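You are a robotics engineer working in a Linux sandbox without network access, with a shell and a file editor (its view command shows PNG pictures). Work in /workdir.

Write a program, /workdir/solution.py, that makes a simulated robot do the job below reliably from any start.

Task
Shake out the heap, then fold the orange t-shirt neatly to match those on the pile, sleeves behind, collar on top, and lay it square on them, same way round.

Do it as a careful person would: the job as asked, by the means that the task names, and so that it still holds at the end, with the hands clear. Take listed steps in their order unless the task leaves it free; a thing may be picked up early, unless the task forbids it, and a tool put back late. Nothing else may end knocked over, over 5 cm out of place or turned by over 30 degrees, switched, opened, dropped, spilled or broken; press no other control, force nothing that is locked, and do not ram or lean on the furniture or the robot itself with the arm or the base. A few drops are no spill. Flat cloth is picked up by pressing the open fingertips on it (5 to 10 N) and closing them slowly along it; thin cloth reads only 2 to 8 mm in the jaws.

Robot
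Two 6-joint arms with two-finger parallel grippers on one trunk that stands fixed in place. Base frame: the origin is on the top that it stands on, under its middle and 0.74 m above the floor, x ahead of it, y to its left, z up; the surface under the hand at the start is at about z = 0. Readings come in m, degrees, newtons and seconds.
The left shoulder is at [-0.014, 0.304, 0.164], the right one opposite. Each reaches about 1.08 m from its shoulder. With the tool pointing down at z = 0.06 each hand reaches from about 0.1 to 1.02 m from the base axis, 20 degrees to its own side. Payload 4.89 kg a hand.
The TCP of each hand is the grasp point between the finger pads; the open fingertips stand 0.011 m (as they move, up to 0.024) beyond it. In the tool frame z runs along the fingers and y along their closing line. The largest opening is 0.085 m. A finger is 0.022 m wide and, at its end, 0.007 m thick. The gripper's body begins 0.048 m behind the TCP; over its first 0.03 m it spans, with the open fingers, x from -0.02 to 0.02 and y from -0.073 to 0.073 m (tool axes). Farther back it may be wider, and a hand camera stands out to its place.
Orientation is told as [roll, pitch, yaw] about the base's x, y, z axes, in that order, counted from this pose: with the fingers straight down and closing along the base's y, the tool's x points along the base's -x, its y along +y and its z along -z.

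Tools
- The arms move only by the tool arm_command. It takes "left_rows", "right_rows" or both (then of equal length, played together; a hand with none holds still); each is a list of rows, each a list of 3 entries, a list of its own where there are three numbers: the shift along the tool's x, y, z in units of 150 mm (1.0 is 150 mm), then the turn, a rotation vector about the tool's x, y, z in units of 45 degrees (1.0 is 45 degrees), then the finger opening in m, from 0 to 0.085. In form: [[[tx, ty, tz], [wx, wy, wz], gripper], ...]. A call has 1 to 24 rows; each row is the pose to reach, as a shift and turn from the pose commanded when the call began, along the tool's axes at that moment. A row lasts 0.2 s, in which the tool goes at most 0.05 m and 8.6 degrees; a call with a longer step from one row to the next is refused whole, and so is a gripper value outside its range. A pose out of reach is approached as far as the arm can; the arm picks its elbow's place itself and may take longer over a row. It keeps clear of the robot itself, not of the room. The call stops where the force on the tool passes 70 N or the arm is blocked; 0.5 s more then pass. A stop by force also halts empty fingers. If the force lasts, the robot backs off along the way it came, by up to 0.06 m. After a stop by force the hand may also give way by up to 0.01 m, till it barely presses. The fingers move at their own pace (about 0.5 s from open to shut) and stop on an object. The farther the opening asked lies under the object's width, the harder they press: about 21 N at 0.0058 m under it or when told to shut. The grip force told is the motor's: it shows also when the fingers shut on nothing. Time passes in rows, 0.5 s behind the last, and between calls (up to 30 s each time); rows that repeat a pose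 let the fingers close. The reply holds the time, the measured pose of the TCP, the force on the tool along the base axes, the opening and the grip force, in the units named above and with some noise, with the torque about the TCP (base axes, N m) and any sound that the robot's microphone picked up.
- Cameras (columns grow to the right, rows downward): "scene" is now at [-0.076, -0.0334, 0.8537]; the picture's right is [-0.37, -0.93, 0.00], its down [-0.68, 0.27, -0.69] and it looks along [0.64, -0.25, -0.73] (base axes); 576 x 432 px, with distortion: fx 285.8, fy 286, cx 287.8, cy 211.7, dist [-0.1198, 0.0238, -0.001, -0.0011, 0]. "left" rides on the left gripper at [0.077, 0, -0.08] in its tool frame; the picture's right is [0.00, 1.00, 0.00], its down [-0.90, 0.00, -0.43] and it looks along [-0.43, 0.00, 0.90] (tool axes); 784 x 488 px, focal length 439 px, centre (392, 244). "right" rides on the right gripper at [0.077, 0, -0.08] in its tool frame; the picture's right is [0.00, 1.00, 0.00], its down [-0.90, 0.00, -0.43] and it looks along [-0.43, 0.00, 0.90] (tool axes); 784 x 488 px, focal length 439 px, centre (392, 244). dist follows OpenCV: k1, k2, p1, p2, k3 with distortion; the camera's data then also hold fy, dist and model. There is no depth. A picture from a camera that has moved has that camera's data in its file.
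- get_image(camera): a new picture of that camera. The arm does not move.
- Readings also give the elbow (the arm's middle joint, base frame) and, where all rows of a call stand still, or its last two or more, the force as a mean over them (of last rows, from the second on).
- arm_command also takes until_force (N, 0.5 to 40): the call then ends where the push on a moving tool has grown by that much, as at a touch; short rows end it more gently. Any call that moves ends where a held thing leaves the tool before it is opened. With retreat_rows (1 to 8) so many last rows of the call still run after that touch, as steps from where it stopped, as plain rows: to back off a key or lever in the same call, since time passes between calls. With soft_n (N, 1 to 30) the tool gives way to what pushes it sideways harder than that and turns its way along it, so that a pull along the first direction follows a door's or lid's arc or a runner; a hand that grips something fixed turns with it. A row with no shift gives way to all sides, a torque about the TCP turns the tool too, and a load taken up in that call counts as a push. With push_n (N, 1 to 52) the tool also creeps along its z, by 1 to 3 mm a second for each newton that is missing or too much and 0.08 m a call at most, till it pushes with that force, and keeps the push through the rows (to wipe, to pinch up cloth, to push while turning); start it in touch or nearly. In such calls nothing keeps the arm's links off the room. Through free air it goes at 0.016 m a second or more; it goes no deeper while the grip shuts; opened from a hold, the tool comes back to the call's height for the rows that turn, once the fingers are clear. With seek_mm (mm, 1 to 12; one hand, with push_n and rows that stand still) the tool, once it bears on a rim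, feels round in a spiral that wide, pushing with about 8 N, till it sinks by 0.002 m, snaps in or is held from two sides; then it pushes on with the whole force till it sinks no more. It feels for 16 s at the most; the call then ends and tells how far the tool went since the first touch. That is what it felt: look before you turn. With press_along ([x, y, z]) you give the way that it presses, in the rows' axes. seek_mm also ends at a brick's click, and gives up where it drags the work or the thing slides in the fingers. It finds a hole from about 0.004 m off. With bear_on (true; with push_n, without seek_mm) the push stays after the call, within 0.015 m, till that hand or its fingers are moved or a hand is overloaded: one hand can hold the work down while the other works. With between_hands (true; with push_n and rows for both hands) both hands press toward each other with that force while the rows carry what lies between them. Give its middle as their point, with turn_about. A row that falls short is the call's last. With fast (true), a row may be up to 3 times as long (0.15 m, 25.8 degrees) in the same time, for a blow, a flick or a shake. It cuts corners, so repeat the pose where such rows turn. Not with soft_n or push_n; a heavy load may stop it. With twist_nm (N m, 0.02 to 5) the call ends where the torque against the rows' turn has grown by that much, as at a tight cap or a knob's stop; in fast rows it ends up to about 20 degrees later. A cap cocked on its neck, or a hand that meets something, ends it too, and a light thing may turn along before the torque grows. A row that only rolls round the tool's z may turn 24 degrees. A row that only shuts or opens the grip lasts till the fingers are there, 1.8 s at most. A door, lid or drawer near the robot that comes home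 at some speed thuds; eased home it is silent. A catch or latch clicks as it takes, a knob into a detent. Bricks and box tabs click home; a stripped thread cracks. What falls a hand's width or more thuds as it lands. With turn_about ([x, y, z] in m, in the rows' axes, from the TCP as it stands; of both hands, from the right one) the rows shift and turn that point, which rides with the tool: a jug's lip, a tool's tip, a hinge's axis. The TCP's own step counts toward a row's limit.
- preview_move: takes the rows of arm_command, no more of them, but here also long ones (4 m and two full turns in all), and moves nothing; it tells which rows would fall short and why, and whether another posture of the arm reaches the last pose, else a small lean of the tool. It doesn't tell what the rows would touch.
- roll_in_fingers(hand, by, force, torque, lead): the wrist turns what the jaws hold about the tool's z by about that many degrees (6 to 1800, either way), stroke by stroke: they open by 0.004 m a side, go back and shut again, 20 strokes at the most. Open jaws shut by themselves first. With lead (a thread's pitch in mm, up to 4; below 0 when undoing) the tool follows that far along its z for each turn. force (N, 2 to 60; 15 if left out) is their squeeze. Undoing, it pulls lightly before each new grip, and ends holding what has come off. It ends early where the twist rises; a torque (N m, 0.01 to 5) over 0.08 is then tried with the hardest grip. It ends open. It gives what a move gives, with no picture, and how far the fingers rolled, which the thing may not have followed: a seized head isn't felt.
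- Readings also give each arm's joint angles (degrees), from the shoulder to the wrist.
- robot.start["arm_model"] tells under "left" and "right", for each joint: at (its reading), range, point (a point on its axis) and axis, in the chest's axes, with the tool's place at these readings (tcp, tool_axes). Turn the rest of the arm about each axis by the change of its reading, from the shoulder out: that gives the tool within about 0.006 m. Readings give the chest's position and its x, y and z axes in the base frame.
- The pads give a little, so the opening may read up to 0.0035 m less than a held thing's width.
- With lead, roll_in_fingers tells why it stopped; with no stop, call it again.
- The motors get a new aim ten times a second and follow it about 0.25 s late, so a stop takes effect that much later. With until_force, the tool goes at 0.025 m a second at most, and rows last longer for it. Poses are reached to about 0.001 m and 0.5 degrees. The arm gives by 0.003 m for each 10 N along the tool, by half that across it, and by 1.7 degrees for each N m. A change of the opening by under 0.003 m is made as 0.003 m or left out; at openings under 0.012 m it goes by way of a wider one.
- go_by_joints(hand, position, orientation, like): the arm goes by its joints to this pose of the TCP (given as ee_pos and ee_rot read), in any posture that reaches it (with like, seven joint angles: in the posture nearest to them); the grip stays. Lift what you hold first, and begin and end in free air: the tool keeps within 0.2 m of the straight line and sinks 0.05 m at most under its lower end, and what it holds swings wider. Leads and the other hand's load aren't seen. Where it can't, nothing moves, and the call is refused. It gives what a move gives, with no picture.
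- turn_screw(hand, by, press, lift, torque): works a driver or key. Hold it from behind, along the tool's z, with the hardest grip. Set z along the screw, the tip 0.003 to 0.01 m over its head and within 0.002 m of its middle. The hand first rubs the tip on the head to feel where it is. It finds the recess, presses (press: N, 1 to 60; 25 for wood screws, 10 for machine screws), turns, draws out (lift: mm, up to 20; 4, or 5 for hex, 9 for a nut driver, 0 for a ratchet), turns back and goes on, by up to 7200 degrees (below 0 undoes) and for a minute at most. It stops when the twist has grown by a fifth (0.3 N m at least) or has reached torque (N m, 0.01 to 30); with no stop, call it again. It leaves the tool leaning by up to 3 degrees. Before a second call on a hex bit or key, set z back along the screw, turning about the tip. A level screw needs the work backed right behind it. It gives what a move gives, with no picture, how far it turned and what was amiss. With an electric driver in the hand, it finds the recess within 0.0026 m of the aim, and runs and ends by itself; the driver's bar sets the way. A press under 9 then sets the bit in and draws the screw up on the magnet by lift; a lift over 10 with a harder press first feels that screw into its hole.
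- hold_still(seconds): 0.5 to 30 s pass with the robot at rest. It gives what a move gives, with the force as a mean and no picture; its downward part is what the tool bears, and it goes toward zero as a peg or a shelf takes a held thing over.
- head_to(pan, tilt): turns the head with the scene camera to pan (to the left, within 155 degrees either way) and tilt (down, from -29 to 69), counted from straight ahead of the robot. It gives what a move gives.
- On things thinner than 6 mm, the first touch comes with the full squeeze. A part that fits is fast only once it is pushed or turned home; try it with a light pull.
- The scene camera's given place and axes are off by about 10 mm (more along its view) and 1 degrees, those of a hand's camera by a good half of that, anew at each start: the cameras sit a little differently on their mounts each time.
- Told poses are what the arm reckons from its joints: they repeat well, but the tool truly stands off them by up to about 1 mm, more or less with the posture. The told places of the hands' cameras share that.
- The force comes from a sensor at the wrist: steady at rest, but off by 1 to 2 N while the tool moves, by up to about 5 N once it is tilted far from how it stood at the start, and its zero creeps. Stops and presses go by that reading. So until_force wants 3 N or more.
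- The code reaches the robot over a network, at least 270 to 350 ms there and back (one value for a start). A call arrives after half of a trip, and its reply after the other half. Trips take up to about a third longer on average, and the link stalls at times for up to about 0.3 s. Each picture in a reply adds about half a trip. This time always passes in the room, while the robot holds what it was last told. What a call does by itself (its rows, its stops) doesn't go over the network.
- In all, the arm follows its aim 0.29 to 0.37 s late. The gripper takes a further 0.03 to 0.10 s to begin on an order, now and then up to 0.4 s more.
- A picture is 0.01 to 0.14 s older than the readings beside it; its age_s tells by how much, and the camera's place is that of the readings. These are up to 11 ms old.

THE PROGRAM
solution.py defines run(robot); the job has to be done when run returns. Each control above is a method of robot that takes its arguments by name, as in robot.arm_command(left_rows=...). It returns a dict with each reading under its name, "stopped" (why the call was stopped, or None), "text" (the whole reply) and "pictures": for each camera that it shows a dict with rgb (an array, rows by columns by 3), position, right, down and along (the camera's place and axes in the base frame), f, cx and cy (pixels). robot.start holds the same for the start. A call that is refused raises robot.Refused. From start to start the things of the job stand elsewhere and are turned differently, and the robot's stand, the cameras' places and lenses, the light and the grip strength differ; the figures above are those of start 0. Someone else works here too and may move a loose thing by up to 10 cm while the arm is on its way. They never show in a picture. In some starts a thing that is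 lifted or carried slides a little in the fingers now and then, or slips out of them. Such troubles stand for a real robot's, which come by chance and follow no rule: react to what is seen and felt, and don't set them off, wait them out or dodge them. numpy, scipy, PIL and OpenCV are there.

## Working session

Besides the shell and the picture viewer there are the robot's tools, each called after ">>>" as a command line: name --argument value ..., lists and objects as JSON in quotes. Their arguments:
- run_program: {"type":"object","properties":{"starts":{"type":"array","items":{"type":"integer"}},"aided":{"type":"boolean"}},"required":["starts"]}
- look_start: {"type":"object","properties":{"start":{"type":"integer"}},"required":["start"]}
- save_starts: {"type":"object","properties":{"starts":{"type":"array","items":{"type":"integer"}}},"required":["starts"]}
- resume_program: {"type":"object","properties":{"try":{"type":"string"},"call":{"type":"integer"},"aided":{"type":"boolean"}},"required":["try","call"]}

Start 0 reads:
time: 0.0
left_ee_pos: [0.475, -0.0027, 0.2893]
left_ee_rot: [0.0, 0.0, 0.1]
left_contact_force: [0.0, 0.0, 0.0]
left_ft_torque: [0.0, 0.0, 0.0]
left_gripper_width: 0.0852
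left_gripper_force: 0.0
left_joint angles: [32.5, 12.0, 0.0, 85.2, 97.2, 90.0, 32.5]
left_elbow: [0.1301, 0.3669, 0.5802]
right_ee_pos: [0.4466, -0.5598, 0.2595]
right_ee_rot: [0.1, 0.0, -0.1]
right_contact_force: [0.0, 0.0, 0.0]
right_ft_torque: [0.0, 0.0, 0.0]
right_gripper_width: 0.0852
right_gripper_force: 0.0
right_joint angles: [-39.0, -13.0, 0.0, 114.3, 101.2, 89.9, -38.9]
right_elbow: [-0.0099, -0.354, 0.578]
chest position: [-0.0001, -0.0, 0.1641]
chest axes: [[1.0, 0.0004, 0.0], [-0.0004, 1.0, 0.0], [0.0, 0.0, 1.0]]
head pan, tilt: [-21.7, 46.7]
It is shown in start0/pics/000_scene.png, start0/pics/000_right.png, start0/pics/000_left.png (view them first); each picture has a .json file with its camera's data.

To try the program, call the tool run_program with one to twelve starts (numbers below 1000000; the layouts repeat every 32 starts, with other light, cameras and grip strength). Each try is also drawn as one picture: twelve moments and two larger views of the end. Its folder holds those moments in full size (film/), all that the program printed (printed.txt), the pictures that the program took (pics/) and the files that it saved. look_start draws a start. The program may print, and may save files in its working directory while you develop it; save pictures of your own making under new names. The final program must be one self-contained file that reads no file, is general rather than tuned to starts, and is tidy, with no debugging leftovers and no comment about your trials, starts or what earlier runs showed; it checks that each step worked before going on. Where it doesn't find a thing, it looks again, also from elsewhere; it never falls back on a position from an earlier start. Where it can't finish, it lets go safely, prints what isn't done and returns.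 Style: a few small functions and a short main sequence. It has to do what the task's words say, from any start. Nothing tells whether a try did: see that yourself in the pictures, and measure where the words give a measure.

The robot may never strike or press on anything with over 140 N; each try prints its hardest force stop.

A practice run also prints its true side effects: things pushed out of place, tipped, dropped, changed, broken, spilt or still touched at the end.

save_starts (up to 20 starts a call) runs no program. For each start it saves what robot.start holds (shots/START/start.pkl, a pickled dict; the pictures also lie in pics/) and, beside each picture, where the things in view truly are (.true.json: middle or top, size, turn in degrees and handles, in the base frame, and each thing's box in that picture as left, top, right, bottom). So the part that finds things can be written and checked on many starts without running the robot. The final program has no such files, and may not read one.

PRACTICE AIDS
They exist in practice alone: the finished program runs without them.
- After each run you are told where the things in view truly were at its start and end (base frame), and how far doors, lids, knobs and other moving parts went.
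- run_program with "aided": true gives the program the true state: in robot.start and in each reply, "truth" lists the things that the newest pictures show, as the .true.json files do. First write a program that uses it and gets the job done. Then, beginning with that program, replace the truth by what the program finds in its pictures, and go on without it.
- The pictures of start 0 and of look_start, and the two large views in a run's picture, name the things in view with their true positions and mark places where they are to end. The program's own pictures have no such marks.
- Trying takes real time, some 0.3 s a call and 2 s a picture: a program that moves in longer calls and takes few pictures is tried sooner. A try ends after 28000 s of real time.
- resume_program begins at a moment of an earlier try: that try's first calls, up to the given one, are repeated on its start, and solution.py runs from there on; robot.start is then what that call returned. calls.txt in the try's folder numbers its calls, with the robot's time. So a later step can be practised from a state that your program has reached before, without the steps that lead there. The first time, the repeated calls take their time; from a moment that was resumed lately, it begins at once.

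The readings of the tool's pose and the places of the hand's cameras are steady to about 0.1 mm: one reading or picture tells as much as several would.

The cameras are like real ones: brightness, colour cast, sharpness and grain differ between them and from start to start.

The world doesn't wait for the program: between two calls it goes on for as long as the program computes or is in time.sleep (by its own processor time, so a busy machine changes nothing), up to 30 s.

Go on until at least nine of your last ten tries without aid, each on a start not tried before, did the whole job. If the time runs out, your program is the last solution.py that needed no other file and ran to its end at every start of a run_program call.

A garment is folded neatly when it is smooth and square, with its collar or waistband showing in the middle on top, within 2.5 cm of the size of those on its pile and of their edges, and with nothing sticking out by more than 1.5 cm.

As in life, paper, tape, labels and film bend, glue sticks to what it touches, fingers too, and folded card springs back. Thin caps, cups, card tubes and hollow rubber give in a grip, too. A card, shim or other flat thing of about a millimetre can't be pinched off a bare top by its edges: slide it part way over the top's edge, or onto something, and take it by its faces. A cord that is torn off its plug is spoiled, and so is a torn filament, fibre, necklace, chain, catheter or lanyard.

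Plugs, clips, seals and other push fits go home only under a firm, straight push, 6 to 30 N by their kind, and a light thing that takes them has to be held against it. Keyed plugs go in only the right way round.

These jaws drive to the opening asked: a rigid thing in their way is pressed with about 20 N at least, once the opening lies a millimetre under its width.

```bash
cd /workdir; ls -laR . | head -50; cat start0/pics/*.json; nproc; free -g; python3 -V
```

```text
.:
total 16
drwxr-xr-x  4 agent agent 4096 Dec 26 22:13 .
drwxr-xr-x 22 root  root  4096 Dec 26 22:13 ..
drwxr-xr-x  2 agent agent 4096 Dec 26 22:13 pics
drwxr-xr-x  3 agent agent 4096 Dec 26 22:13 start0

./pics:
total 8
drwxr-xr-x 2 agent agent 4096 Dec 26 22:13 .
drwxr-xr-x 4 agent agent 4096 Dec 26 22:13 ..

./start0:
total 12
drwxr-xr-x 3 agent agent 4096 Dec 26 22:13 .
drwxr-xr-x 4 agent agent 4096 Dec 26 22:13 ..
drwxr-xr-x 2 agent agent 4096 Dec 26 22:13 pics

./start0/pics:
total 1436
drwxr-xr-x 2 agent agent   4096 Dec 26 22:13 .
drwxr-xr-x 3 agent agent   4096 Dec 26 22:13 ..
-rw-r--r-- 1 agent agent    197 Jan  1  1970 000_left.json
-rw-r--r-- 1 agent agent 550047 Jan  1  1970 000_left.png
-rw-r--r-- 1 agent agent    190 Jan  1  1970 000_right.json
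-rw-r--r-- 1 agent agent 538335 Jan  1  1970 000_right.png
-rw-r--r-- 1 agent agent    277 Jan  1  1970 000_scene.json
-rw-r--r-- 1 agent agent 353857 Jan  1  1970 000_scene.png
{"position": [0.3979, -0.0032, 0.3707], "right": [-0.0026, 1.0, -0.0016], "down": [0.9024, 0.003, 0.4309], "along": [0.4309, -0.0004, -0.9024], "f": 438.7, "cx": 392.0, "cy": 244.0, "age_s": 0.129}{"position": [0.3703, -0.5599, 0.3398], "right": [0.0, 1.0, 0.0001], "down": [0.9025, -0.0, 0.4306], "along": [0.4306, 0.0002, -0.9025], "f": 438.7, "cx": 392.0, "cy": 244.0, "age_s": 0.126}{"position": [-0.076, -0.0334, 0.8537], "right": [-0.369, -0.9294, 0.0], "down": [-0.6759, 0.2683, -0.6864], "along": [0.638, -0.2533, -0.7272], "f": 285.8, "cx": 287.8, "cy": 211.7, "fy": 286.0, "dist": [-0.1198, 0.0238, -0.001, -0.0011, 0], "model": "radial", "age_s": 0.141}2
               total        used        free      shared  buff/cache   available
Mem:               3           0           3           0           0           3
Swap:              0           0           0
Python 3.13.15
```

View /workdir/start0/pics/000_scene.png

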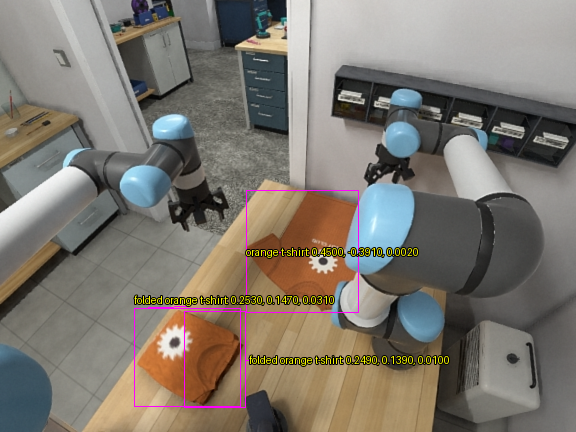

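View /workdir/start0/pics/000_right.png

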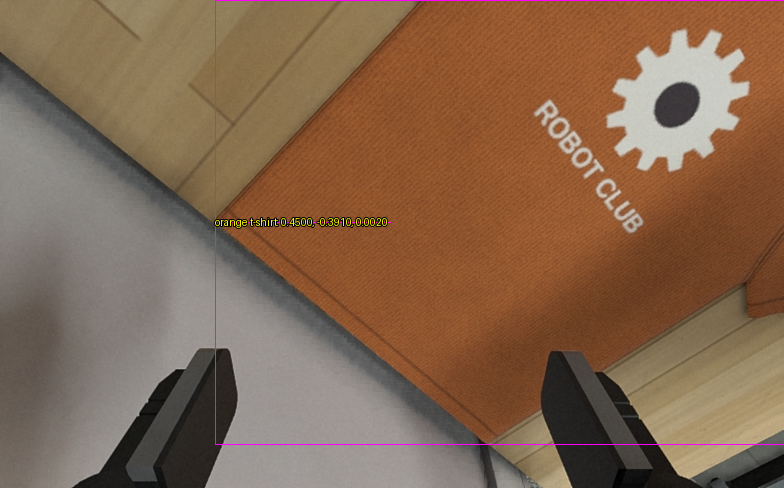

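View /workdir/start0/pics/000_left.png

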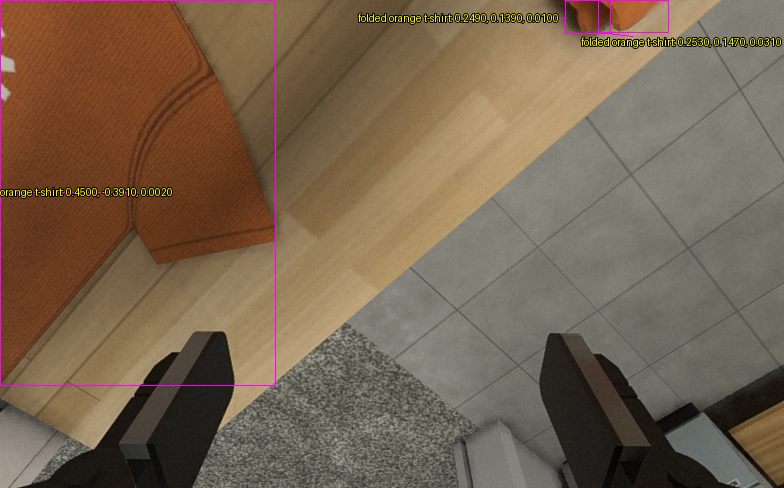

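>>> save_starts --starts '[0,1,2,3,4,5,6,7,8,9,10,11,12,13,14,15]'

```text
shots/0: start.pkl, pics/000_scene.true.json, pics/000_right.true.json, pics/000_left.true.json
shots/1: start.pkl, pics/000_scene.true.json, pics/000_right.true.json, pics/000_left.true.json
shots/2: start.pkl, pics/000_scene.true.json, pics/000_right.true.json, pics/000_left.true.json
shots/3: start.pkl, pics/000_scene.true.json, pics/000_right.true.json, pics/000_left.true.json
shots/4: start.pkl, pics/000_scene.true.json, pics/000_right.true.json, pics/000_left.true.json
shots/5: start.pkl, pics/000_scene.true.json, pics/000_right.true.json, pics/000_left.true.json
shots/6: start.pkl, pics/000_scene.true.json, pics/000_right.true.json, pics/000_left.true.json
shots/7: start.pkl, pics/000_scene.true.json, pics/000_right.true.json, pics/000_left.true.json
shots/8: start.pkl, pics/000_scene.true.json, pics/000_right.true.json, pics/000_left.true.json
shots/9: start.pkl, pics/000_scene.true.json, pics/000_right.true.json, pics/000_left.true.json
shots/10: start.pkl, pics/000_scene.true.json, pics/000_right.true.json, pics/000_left.true.json
shots/11: start.pkl, pics/000_scene.true.json, pics/000_right.true.json, pics/000_left.true.json
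shots/12: start.pkl, pics/000_scene.true.json, pics/000_right.true.json, pics/000_left.true.json
shots/13: start.pkl, pics/000_scene.true.json, pics/000_right.true.json, pics/000_left.true.json
shots/14: start.pkl, pics/000_scene.true.json, pics/000_right.true.json, pics/000_left.true.json
shots/15: start.pkl, pics/000_scene.true.json, pics/000_right.true.json, pics/000_left.true.json
```

>>> look_start --start 1

```text
time: 0.0
left_ee_pos: [0.56, -0.0194, 0.3205]
left_ee_rot: [0.0, 0.0, 0.1]
left_contact_force: [0.0, 0.0, 0.0]
left_ft_torque: [0.0, 0.0, 0.0]
left_gripper_width: 0.0852
left_gripper_force: 0.1
left_joint angles: [29.7, 22.1, 0.0, 67.2, 89.3, 90.0, 29.7]
left_elbow: [0.1952, 0.335, 0.558]
right_ee_pos: [0.4055, -0.5412, 0.3366]
right_ee_rot: [0.0, 0.0, 0.1]
right_contact_force: [0.0, 0.0, 0.0]
right_ft_torque: [0.0, 0.0, 0.0]
right_gripper_width: 0.0852
right_gripper_force: 0.1
right_joint angles: [-40.8, -20.8, 0.0, 108.3, 87.5, 90.0, -40.9]
right_elbow: [-0.0491, -0.316, 0.5611]
chest position: [0.0001, 0.0002, 0.1641]
chest axes: [[1.0, 0.0004, 0.0], [-0.0004, 1.0, 0.0], [0.0, 0.0, 1.0]]
head pan, tilt: [-24.0, 56.0]
pictures: runs/002_start1/pics/000_scene.png, runs/002_start1/pics/000_right.png, runs/002_start1/pics/000_left.png
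```

```bash
cd /workdir; ls shots/0 shots/0/pics; cat shots/0/pics/*.true.json; python3 -c "
import pickle
d=pickle.load(open('shots/0/start.pkl','rb'))
for k,v in d.items():
    if k=='pictures':
        for c,p in v.items(): print(c,{a:(b if a!='rgb' else b.shape) for a,b in p.items()})
    else: print(k,repr(v))
"
python3 -c "
from PIL import Image
for j in range(2):
    W=Image.new('RGB',(576*3,432*3))
    for i in range(9):
        n=j*9+i
        if n<16: W.paste(Image.open(f'shots/{n}/pics/000_scene.png'),((i%3)*576,(i//3)*432))
    W.save(f'/tmp/m{j}.png')
"; pip list 2>/dev/null
```

```text
shots/0:
pics
start.pkl

shots/0/pics:
000_left.json
000_left.png
000_left.true.json
000_right.json
000_right.png
000_right.true.json
000_scene.json
000_scene.png
000_scene.true.json
{"time_s": 0.0, "things": [{"name": "orange t-shirt", "centre": [0.45, -0.391, 0.002], "corners": [[0.762, -0.449, 0.003], [0.557, -0.109, 0.003], [0.165, -0.494, 0.003], [0.502, -0.705, 0.002]], "top_z": 0.008, "own_corners": [[0.502, -0.705, 0.002], [0.762, -0.449, 0.003], [0.557, -0.109, 0.003], [0.165, -0.494, 0.003]], "lies_open": 1.0, "neck": [0.293, -0.232, 0.002], "box": [0, 0, 275, 385]}, {"name": "folded orange t-shirt", "centre": [0.253, 0.147, 0.031], "size": [0.215, 0.244, 0.021], "yaw": 135.0, "tilt": 0, "foot_top_z": [0.021, 0.041], "box": [598, 0, 668, 32]}, {"name": "folded orange t-shirt", "centre": [0.249, 0.139, 0.01], "size": [0.215, 0.244, 0.021], "yaw": 132.0, "tilt": 0, "foot_top_z": [-0.002, 0.022], "box": [565, 0, 610, 33]}]}{"time_s": 0.0, "things": [{"name": "orange t-shirt", "centre": [0.45, -0.391, 0.002], "corners": [[0.762, -0.449, 0.003], [0.557, -0.109, 0.003], [0.165, -0.494, 0.003], [0.502, -0.705, 0.002]], "top_z": 0.008, "own_corners": [[0.502, -0.705, 0.002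], [0.762, -0.449, 0.003], [0.557, -0.109, 0.003], [0.165, -0.494, 0.003]], "lies_open": 1.0, "neck": [0.293, -0.232, 0.002], "box": [215, 0, 784, 444]}, {"name": "folded orange t-shirt", "centre": [0.253, 0.147, 0.031], "size": [0.215, 0.244, 0.021], "yaw": 135.0, "tilt": 0, "foot_top_z": [0.021, 0.041]}, {"name": "folded orange t-shirt", "centre": [0.249, 0.139, 0.01], "size": [0.215, 0.244, 0.021], "yaw": 132.0, "tilt": 0, "foot_top_z": [-0.002, 0.022]}]}{"time_s": 0.0, "things": [{"name": "orange t-shirt", "centre": [0.45, -0.391, 0.002], "corners": [[0.762, -0.449, 0.003], [0.557, -0.109, 0.003], [0.165, -0.494, 0.003], [0.502, -0.705, 0.002]], "top_z": 0.008, "own_corners": [[0.502, -0.705, 0.002], [0.762, -0.449, 0.003], [0.557, -0.109, 0.003], [0.165, -0.494, 0.003]], "lies_open": 1.0, "neck": [0.293, -0.232, 0.002], "box": [246, 190, 358, 312]}, {"name": "folded orange t-shirt", "centre": [0.253, 0.147, 0.031], "size": [0.215, 0.244, 0.021], "yaw": 135.0, "tilt": 0, "foot_top_z": [0.021, 0.041], "box": [134, 308, 240, 406]}, {"name": "folded orange t-shirt", "centre": [0.249, 0.139, 0.01], "size": [0.215, 0.244, 0.021], "yaw": 132.0, "tilt": 0, "foot_top_z": [-0.002, 0.022], "box": [184, 311, 245, 407]}]}stopped None
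text 'time: 0.0\nleft_ee_pos: [0.475, -0.0027, 0.2893]\nleft_ee_rot: [0.0, 0.0, 0.1]\nleft_contact_force: [0.0, 0.0, 0.0]\nleft_ft_torque: [0.0, 0.0, 0.0]\nleft_gripper_width: 0.0852\nleft_gripper_force: 0.0\nleft_joint angles: [32.5, 12.0, 0.0, 85.2, 97.2, 90.0, 32.5]\nleft_elbow: [0.1301, 0.3669, 0.5802]\nright_ee_pos: [0.4466, -0.5598, 0.2595]\nright_ee_rot: [0.1, 0.0, -0.1]\nright_contact_force: [0.0, 0.0, 0.0]\nright_ft_torque: [0.0, 0.0, 0.0]\nright_gripper_width: 0.0852\nright_gripper_force: 0.0\nright_joint angles: [-39.0, -13.0, 0.0, 114.3, 101.2, 89.9, -38.9]\nright_elbow: [-0.0099, -0.354, 0.578]\nchest position: [-0.0001, -0.0, 0.1641]\nchest axes: [[1.0, 0.0004, 0.0], [-0.0004, 1.0, 0.0], [0.0, 0.0, 1.0]]\nhead pan, tilt: [-21.7, 46.7]'
time 0.0
left_ee_pos [0.475, -0.0027, 0.2893]
left_ee_rot [0.0, 0.0, 0.1]
left_contact_force [0.0, 0.0, 0.0]
left_ft_torque [0.0, 0.0, 0.0]
left_gripper_width 0.0852
left_gripper_force 0.0
left_joint angles [32.5, 12.0, 0.0, 85.2, 97.2, 90.0, 32.5]
left_elbow [0.1301, 0.3669, 0.5802]
right_ee_pos [0.4466, -0.5598, 0.2595]
right_ee_rot [0.1, 0.0, -0.1]
right_contact_force [0.0, 0.0, 0.0]
right_ft_torque [0.0, 0.0, 0.0]
right_gripper_width 0.0852
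right_gripper_force 0.0
right_joint angles [-39.0, -13.0, 0.0, 114.3, 101.2, 89.9, -38.9]
right_elbow [-0.0099, -0.354, 0.578]
chest position [-0.0001, -0.0, 0.1641]
chest axes [[1.0, 0.0004, 0.0], [-0.0004, 1.0, 0.0], [0.0, 0.0, 1.0]]
head pan, tilt [-21.7, 46.7]
scene {'position': array([-0.076 , -0.0334,  0.8537]), 'right': array([-0.369 , -0.9294,  0.    ]), 'down': array([-0.6759,  0.2683, -0.6864]), 'along': array([ 0.638 , -0.2533, -0.7272]), 'f': 285.8, 'cx': 287.8, 'cy': 211.7, 'fy': 286.0, 'dist': array([-0.1198,  0.0238, -0.001 , -0.0011,  0.    ]), 'model': 'radial', 'age_s': 0.141, 'rgb': (432, 576, 3)}
right {'position': array([ 0.3703, -0.5599,  0.3398]), 'right': array([0.e+00, 1.e+00, 1.e-04]), 'down': array([ 0.9025, -0.    ,  0.4306]), 'along': array([ 4.306e-01,  2.000e-04, -9.025e-01]), 'f': 438.7, 'cx': 392.0, 'cy': 244.0, 'age_s': 0.126, 'rgb': (488, 784, 3)}
left {'position': array([ 0.3979, -0.0032,  0.3707]), 'right': array([-0.0026,  1.    , -0.0016]), 'down': array([0.9024, 0.003 , 0.4309]), 'along': array([ 4.309e-01, -4.000e-04, -9.024e-01]), 'f': 438.7, 'cx': 392.0, 'cy': 244.0, 'age_s': 0.129, 'rgb': (488, 784, 3)}
arm_model {'left': {'at': [32.48, 11.95, 0.0, 85.17, 97.15, 90.0, 32.54], 'range': [[-170.0, 170.0], [-95.0, 112.0], [0.0, 0.0], [2.0, 164.0], [-66.0, 273.0], [-170.0, 170.0], [-175.0, 175.0]], 'point': [[0.06, 0.42, 0.0], [-0.0141, 0.3036, 0.0], [-0.0141, 0.3036, 0.0], [0.1305, 0.3668, 0.4158], [0.4586, 0.1579, 0.3672], [0.3904, 0.0508, 0.3672], [0.4748, -0.0029, 0.2673]], 'axis': [[0.0, 0.0, -1.0], [0.5371, 0.8435, 0.0], [0.0, 0.0, 0.0], [0.5371, 0.8435, 0.0], [-0.5371, -0.8435, 0.0], [0.8435, -0.5371, 0.0005], [-0.0004, 0.0003, 1.0]], 'slides': [False, False, False, False, False, False, False], 'tcp': [0.4749, -0.003, 0.1252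], 'tool_axes': [[-1.0, -0.001, -0.0004], [-0.001, 1.0, -0.0003], [0.0004, -0.0003, -1.0]]}, 'right': {'at': [-38.99, -13.03, 0.0, 114.3, 101.22, 89.94, -38.9], 'range': [[-170.0, 170.0], [-95.0, 112.0], [0.0, 0.0], [2.0, 164.0], [-66.0, 273.0], [-170.0, 170.0], [-175.0, 175.0]], 'point': [[0.06, -0.42, 0.0], [0.1468, -0.3127, 0.0], [0.1468, -0.3127, 0.0], [-0.0101, -0.3542, 0.4141], [0.2887, -0.5961, 0.3375], [0.3686, -0.4974, 0.3375], [0.4464, -0.5602, 0.2374]], 'axis': [[0.0, 0.0, 1.0], [0.6292, 0.7773, 0.0], [0.0, 0.0, 0.0], [0.6292, 0.7773, 0.0], [-0.6292, -0.7773, 0.0], [-0.7773, 0.6292, 0.0008], [0.0, 0.0012, -1.0]], 'slides': [False, False, False, False, False, False, False], 'tcp': [0.4464, -0.56, 0.0954], 'tool_axes': [[-1.0, 0.0015, 0.0], [0.0015, 1.0, 0.0012], [0.0, 0.0012, -1.0]]}}
```

View /tmp/m0.png

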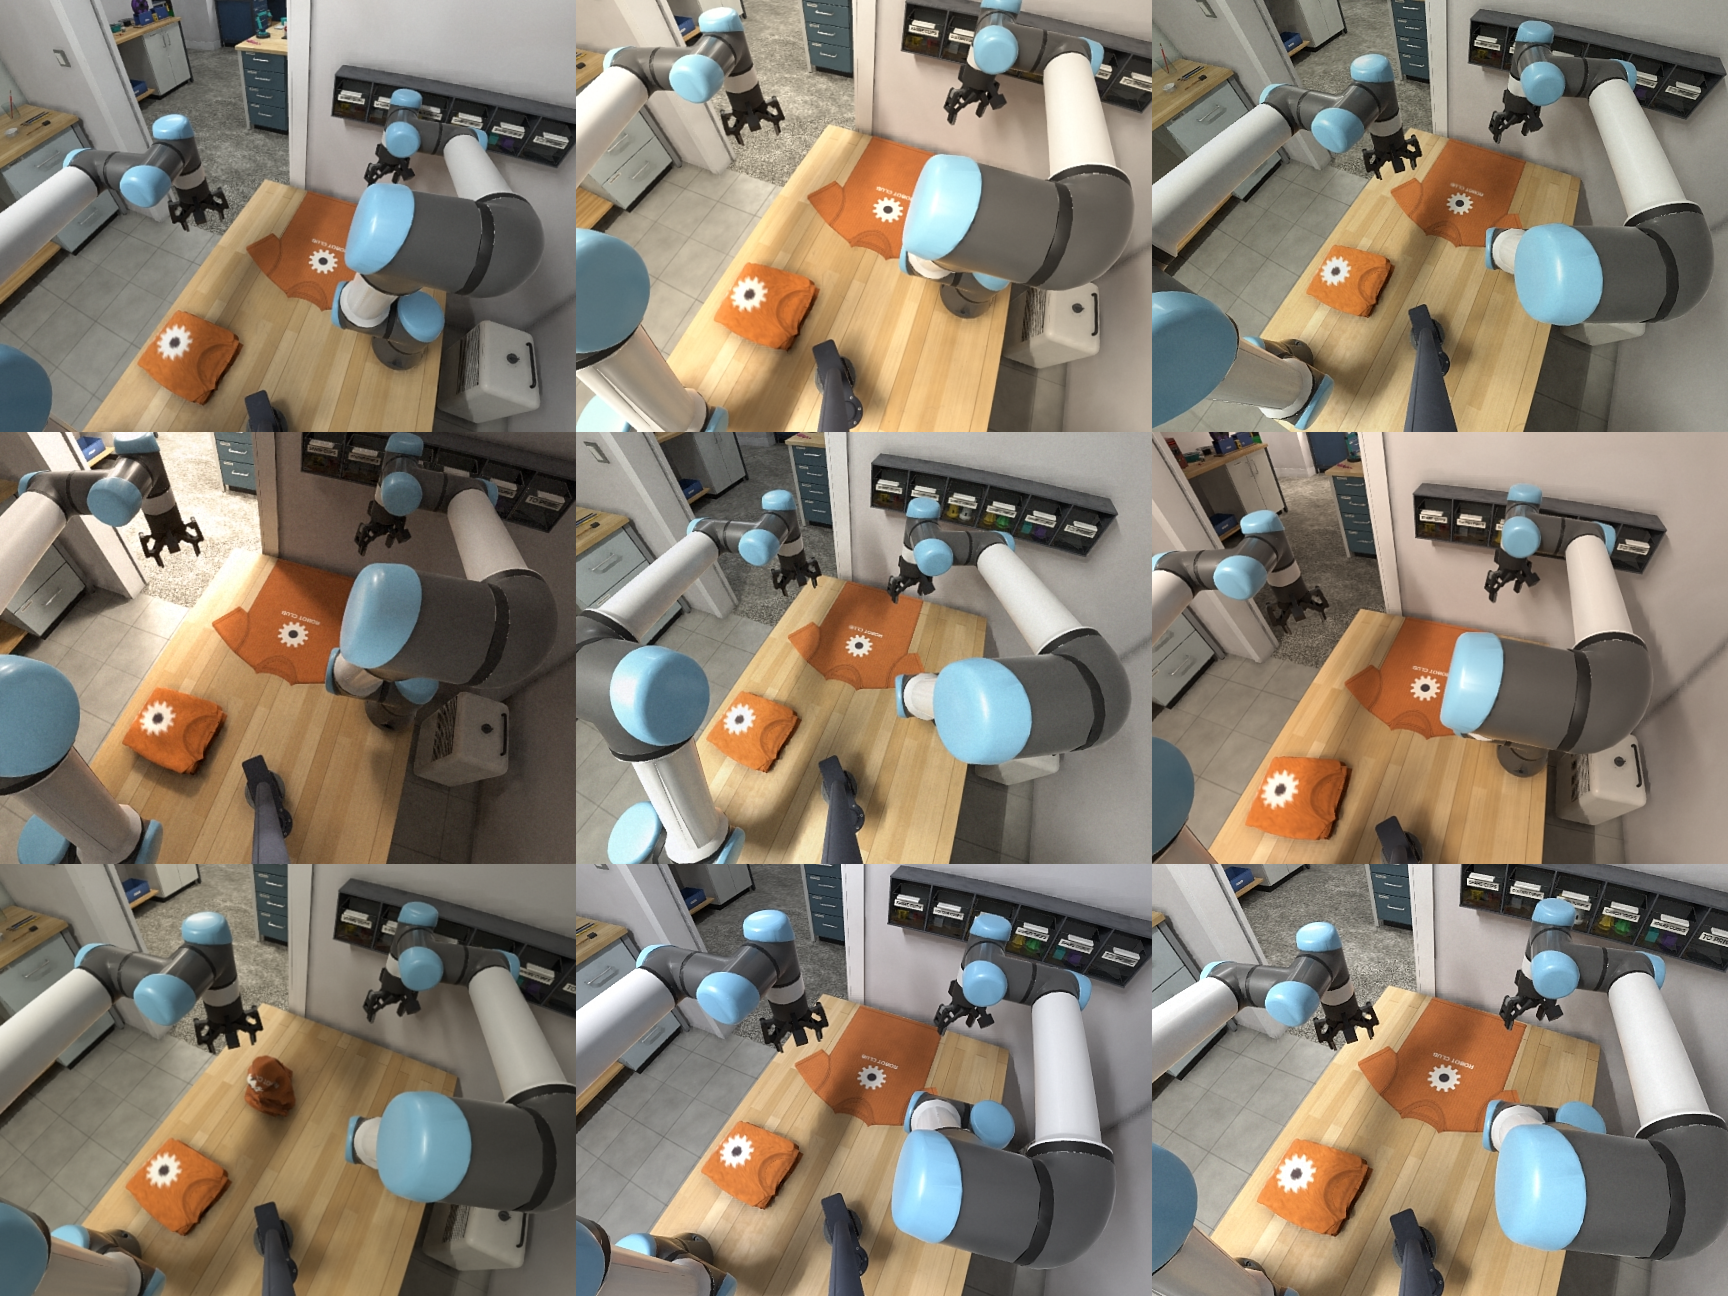

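View /tmp/m1.png

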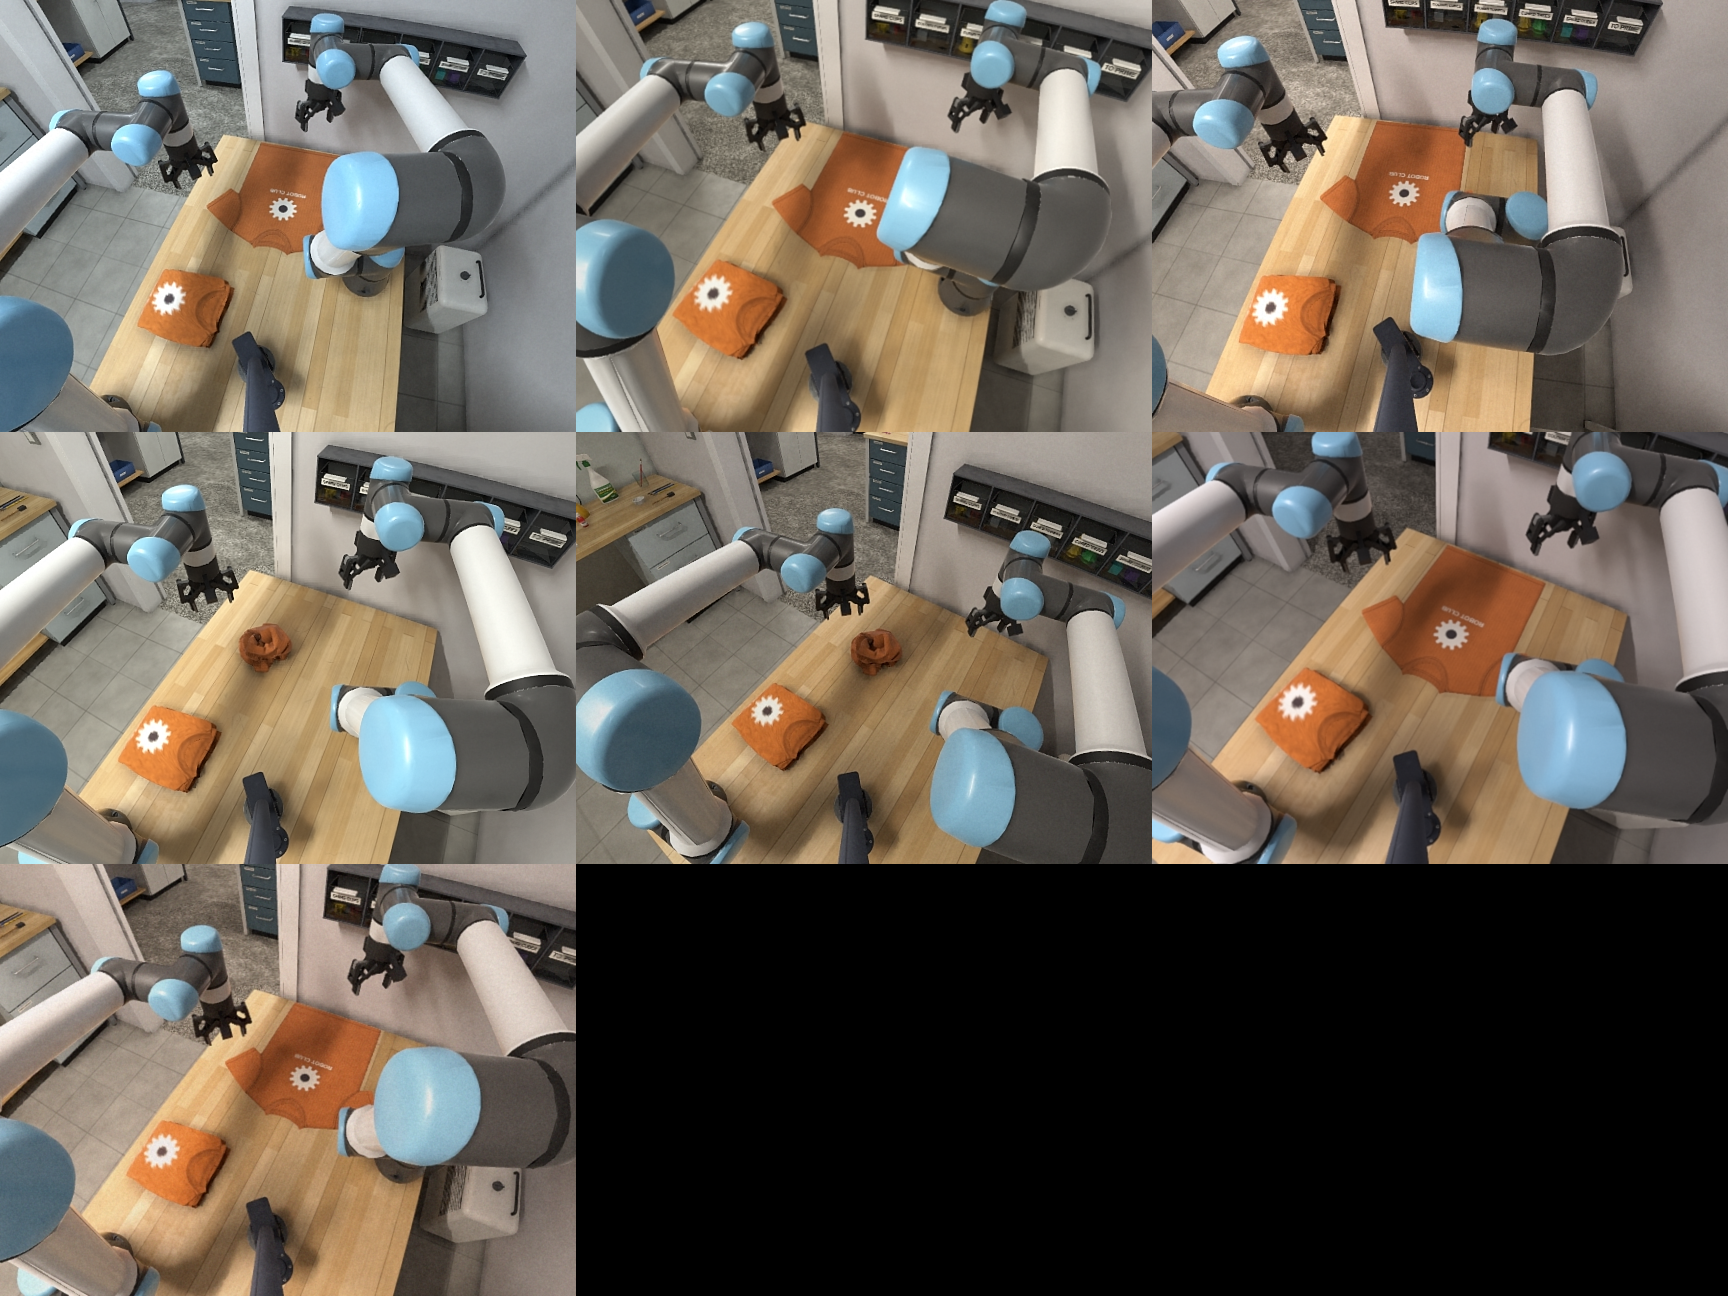

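>>> save_starts --starts '[16,17,18,19,20,21,22,23,24,25,26,27,28,29,30,31,38,44,45,32]'

```text
shots/16: start.pkl, pics/000_scene.true.json, pics/000_right.true.json, pics/000_left.true.json
shots/17: start.pkl, pics/000_scene.true.json, pics/000_right.true.json, pics/000_left.true.json
shots/18: start.pkl, pics/000_scene.true.json, pics/000_right.true.json, pics/000_left.true.json
shots/19: start.pkl, pics/000_scene.true.json, pics/000_right.true.json, pics/000_left.true.json
shots/20: start.pkl, pics/000_scene.true.json, pics/000_right.true.json, pics/000_left.true.json
shots/21: start.pkl, pics/000_scene.true.json, pics/000_right.true.json, pics/000_left.true.json
shots/22: start.pkl, pics/000_scene.true.json, pics/000_right.true.json, pics/000_left.true.json
shots/23: start.pkl, pics/000_scene.true.json, pics/000_right.true.json, pics/000_left.true.json
shots/24: start.pkl, pics/000_scene.true.json, pics/000_right.true.json, pics/000_left.true.json
shots/25: start.pkl, pics/000_scene.true.json, pics/000_right.true.json, pics/000_left.true.json
shots/26: start.pkl, pics/000_scene.true.json, pics/000_right.true.json, pics/000_left.true.json
shots/27: start.pkl, pics/000_scene.true.json, pics/000_right.true.json, pics/000_left.true.json
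shots/28: start.pkl, pics/000_scene.true.json, pics/000_right.true.json, pics/000_left.true.json
shots/29: start.pkl, pics/000_scene.true.json, pics/000_right.true.json, pics/000_left.true.json
shots/30: start.pkl, pics/000_scene.true.json, pics/000_right.true.json, pics/000_left.true.json
shots/31: start.pkl, pics/000_scene.true.json, pics/000_right.true.json, pics/000_left.true.json
shots/38: start.pkl, pics/000_scene.true.json, pics/000_right.true.json, pics/000_left.true.json
shots/44: start.pkl, pics/000_scene.true.json, pics/000_right.true.json, pics/000_left.true.json
shots/45: start.pkl, pics/000_scene.true.json, pics/000_right.true.json, pics/000_left.true.json
shots/32: start.pkl, pics/000_scene.true.json, pics/000_right.true.json, pics/000_left.true.json
```

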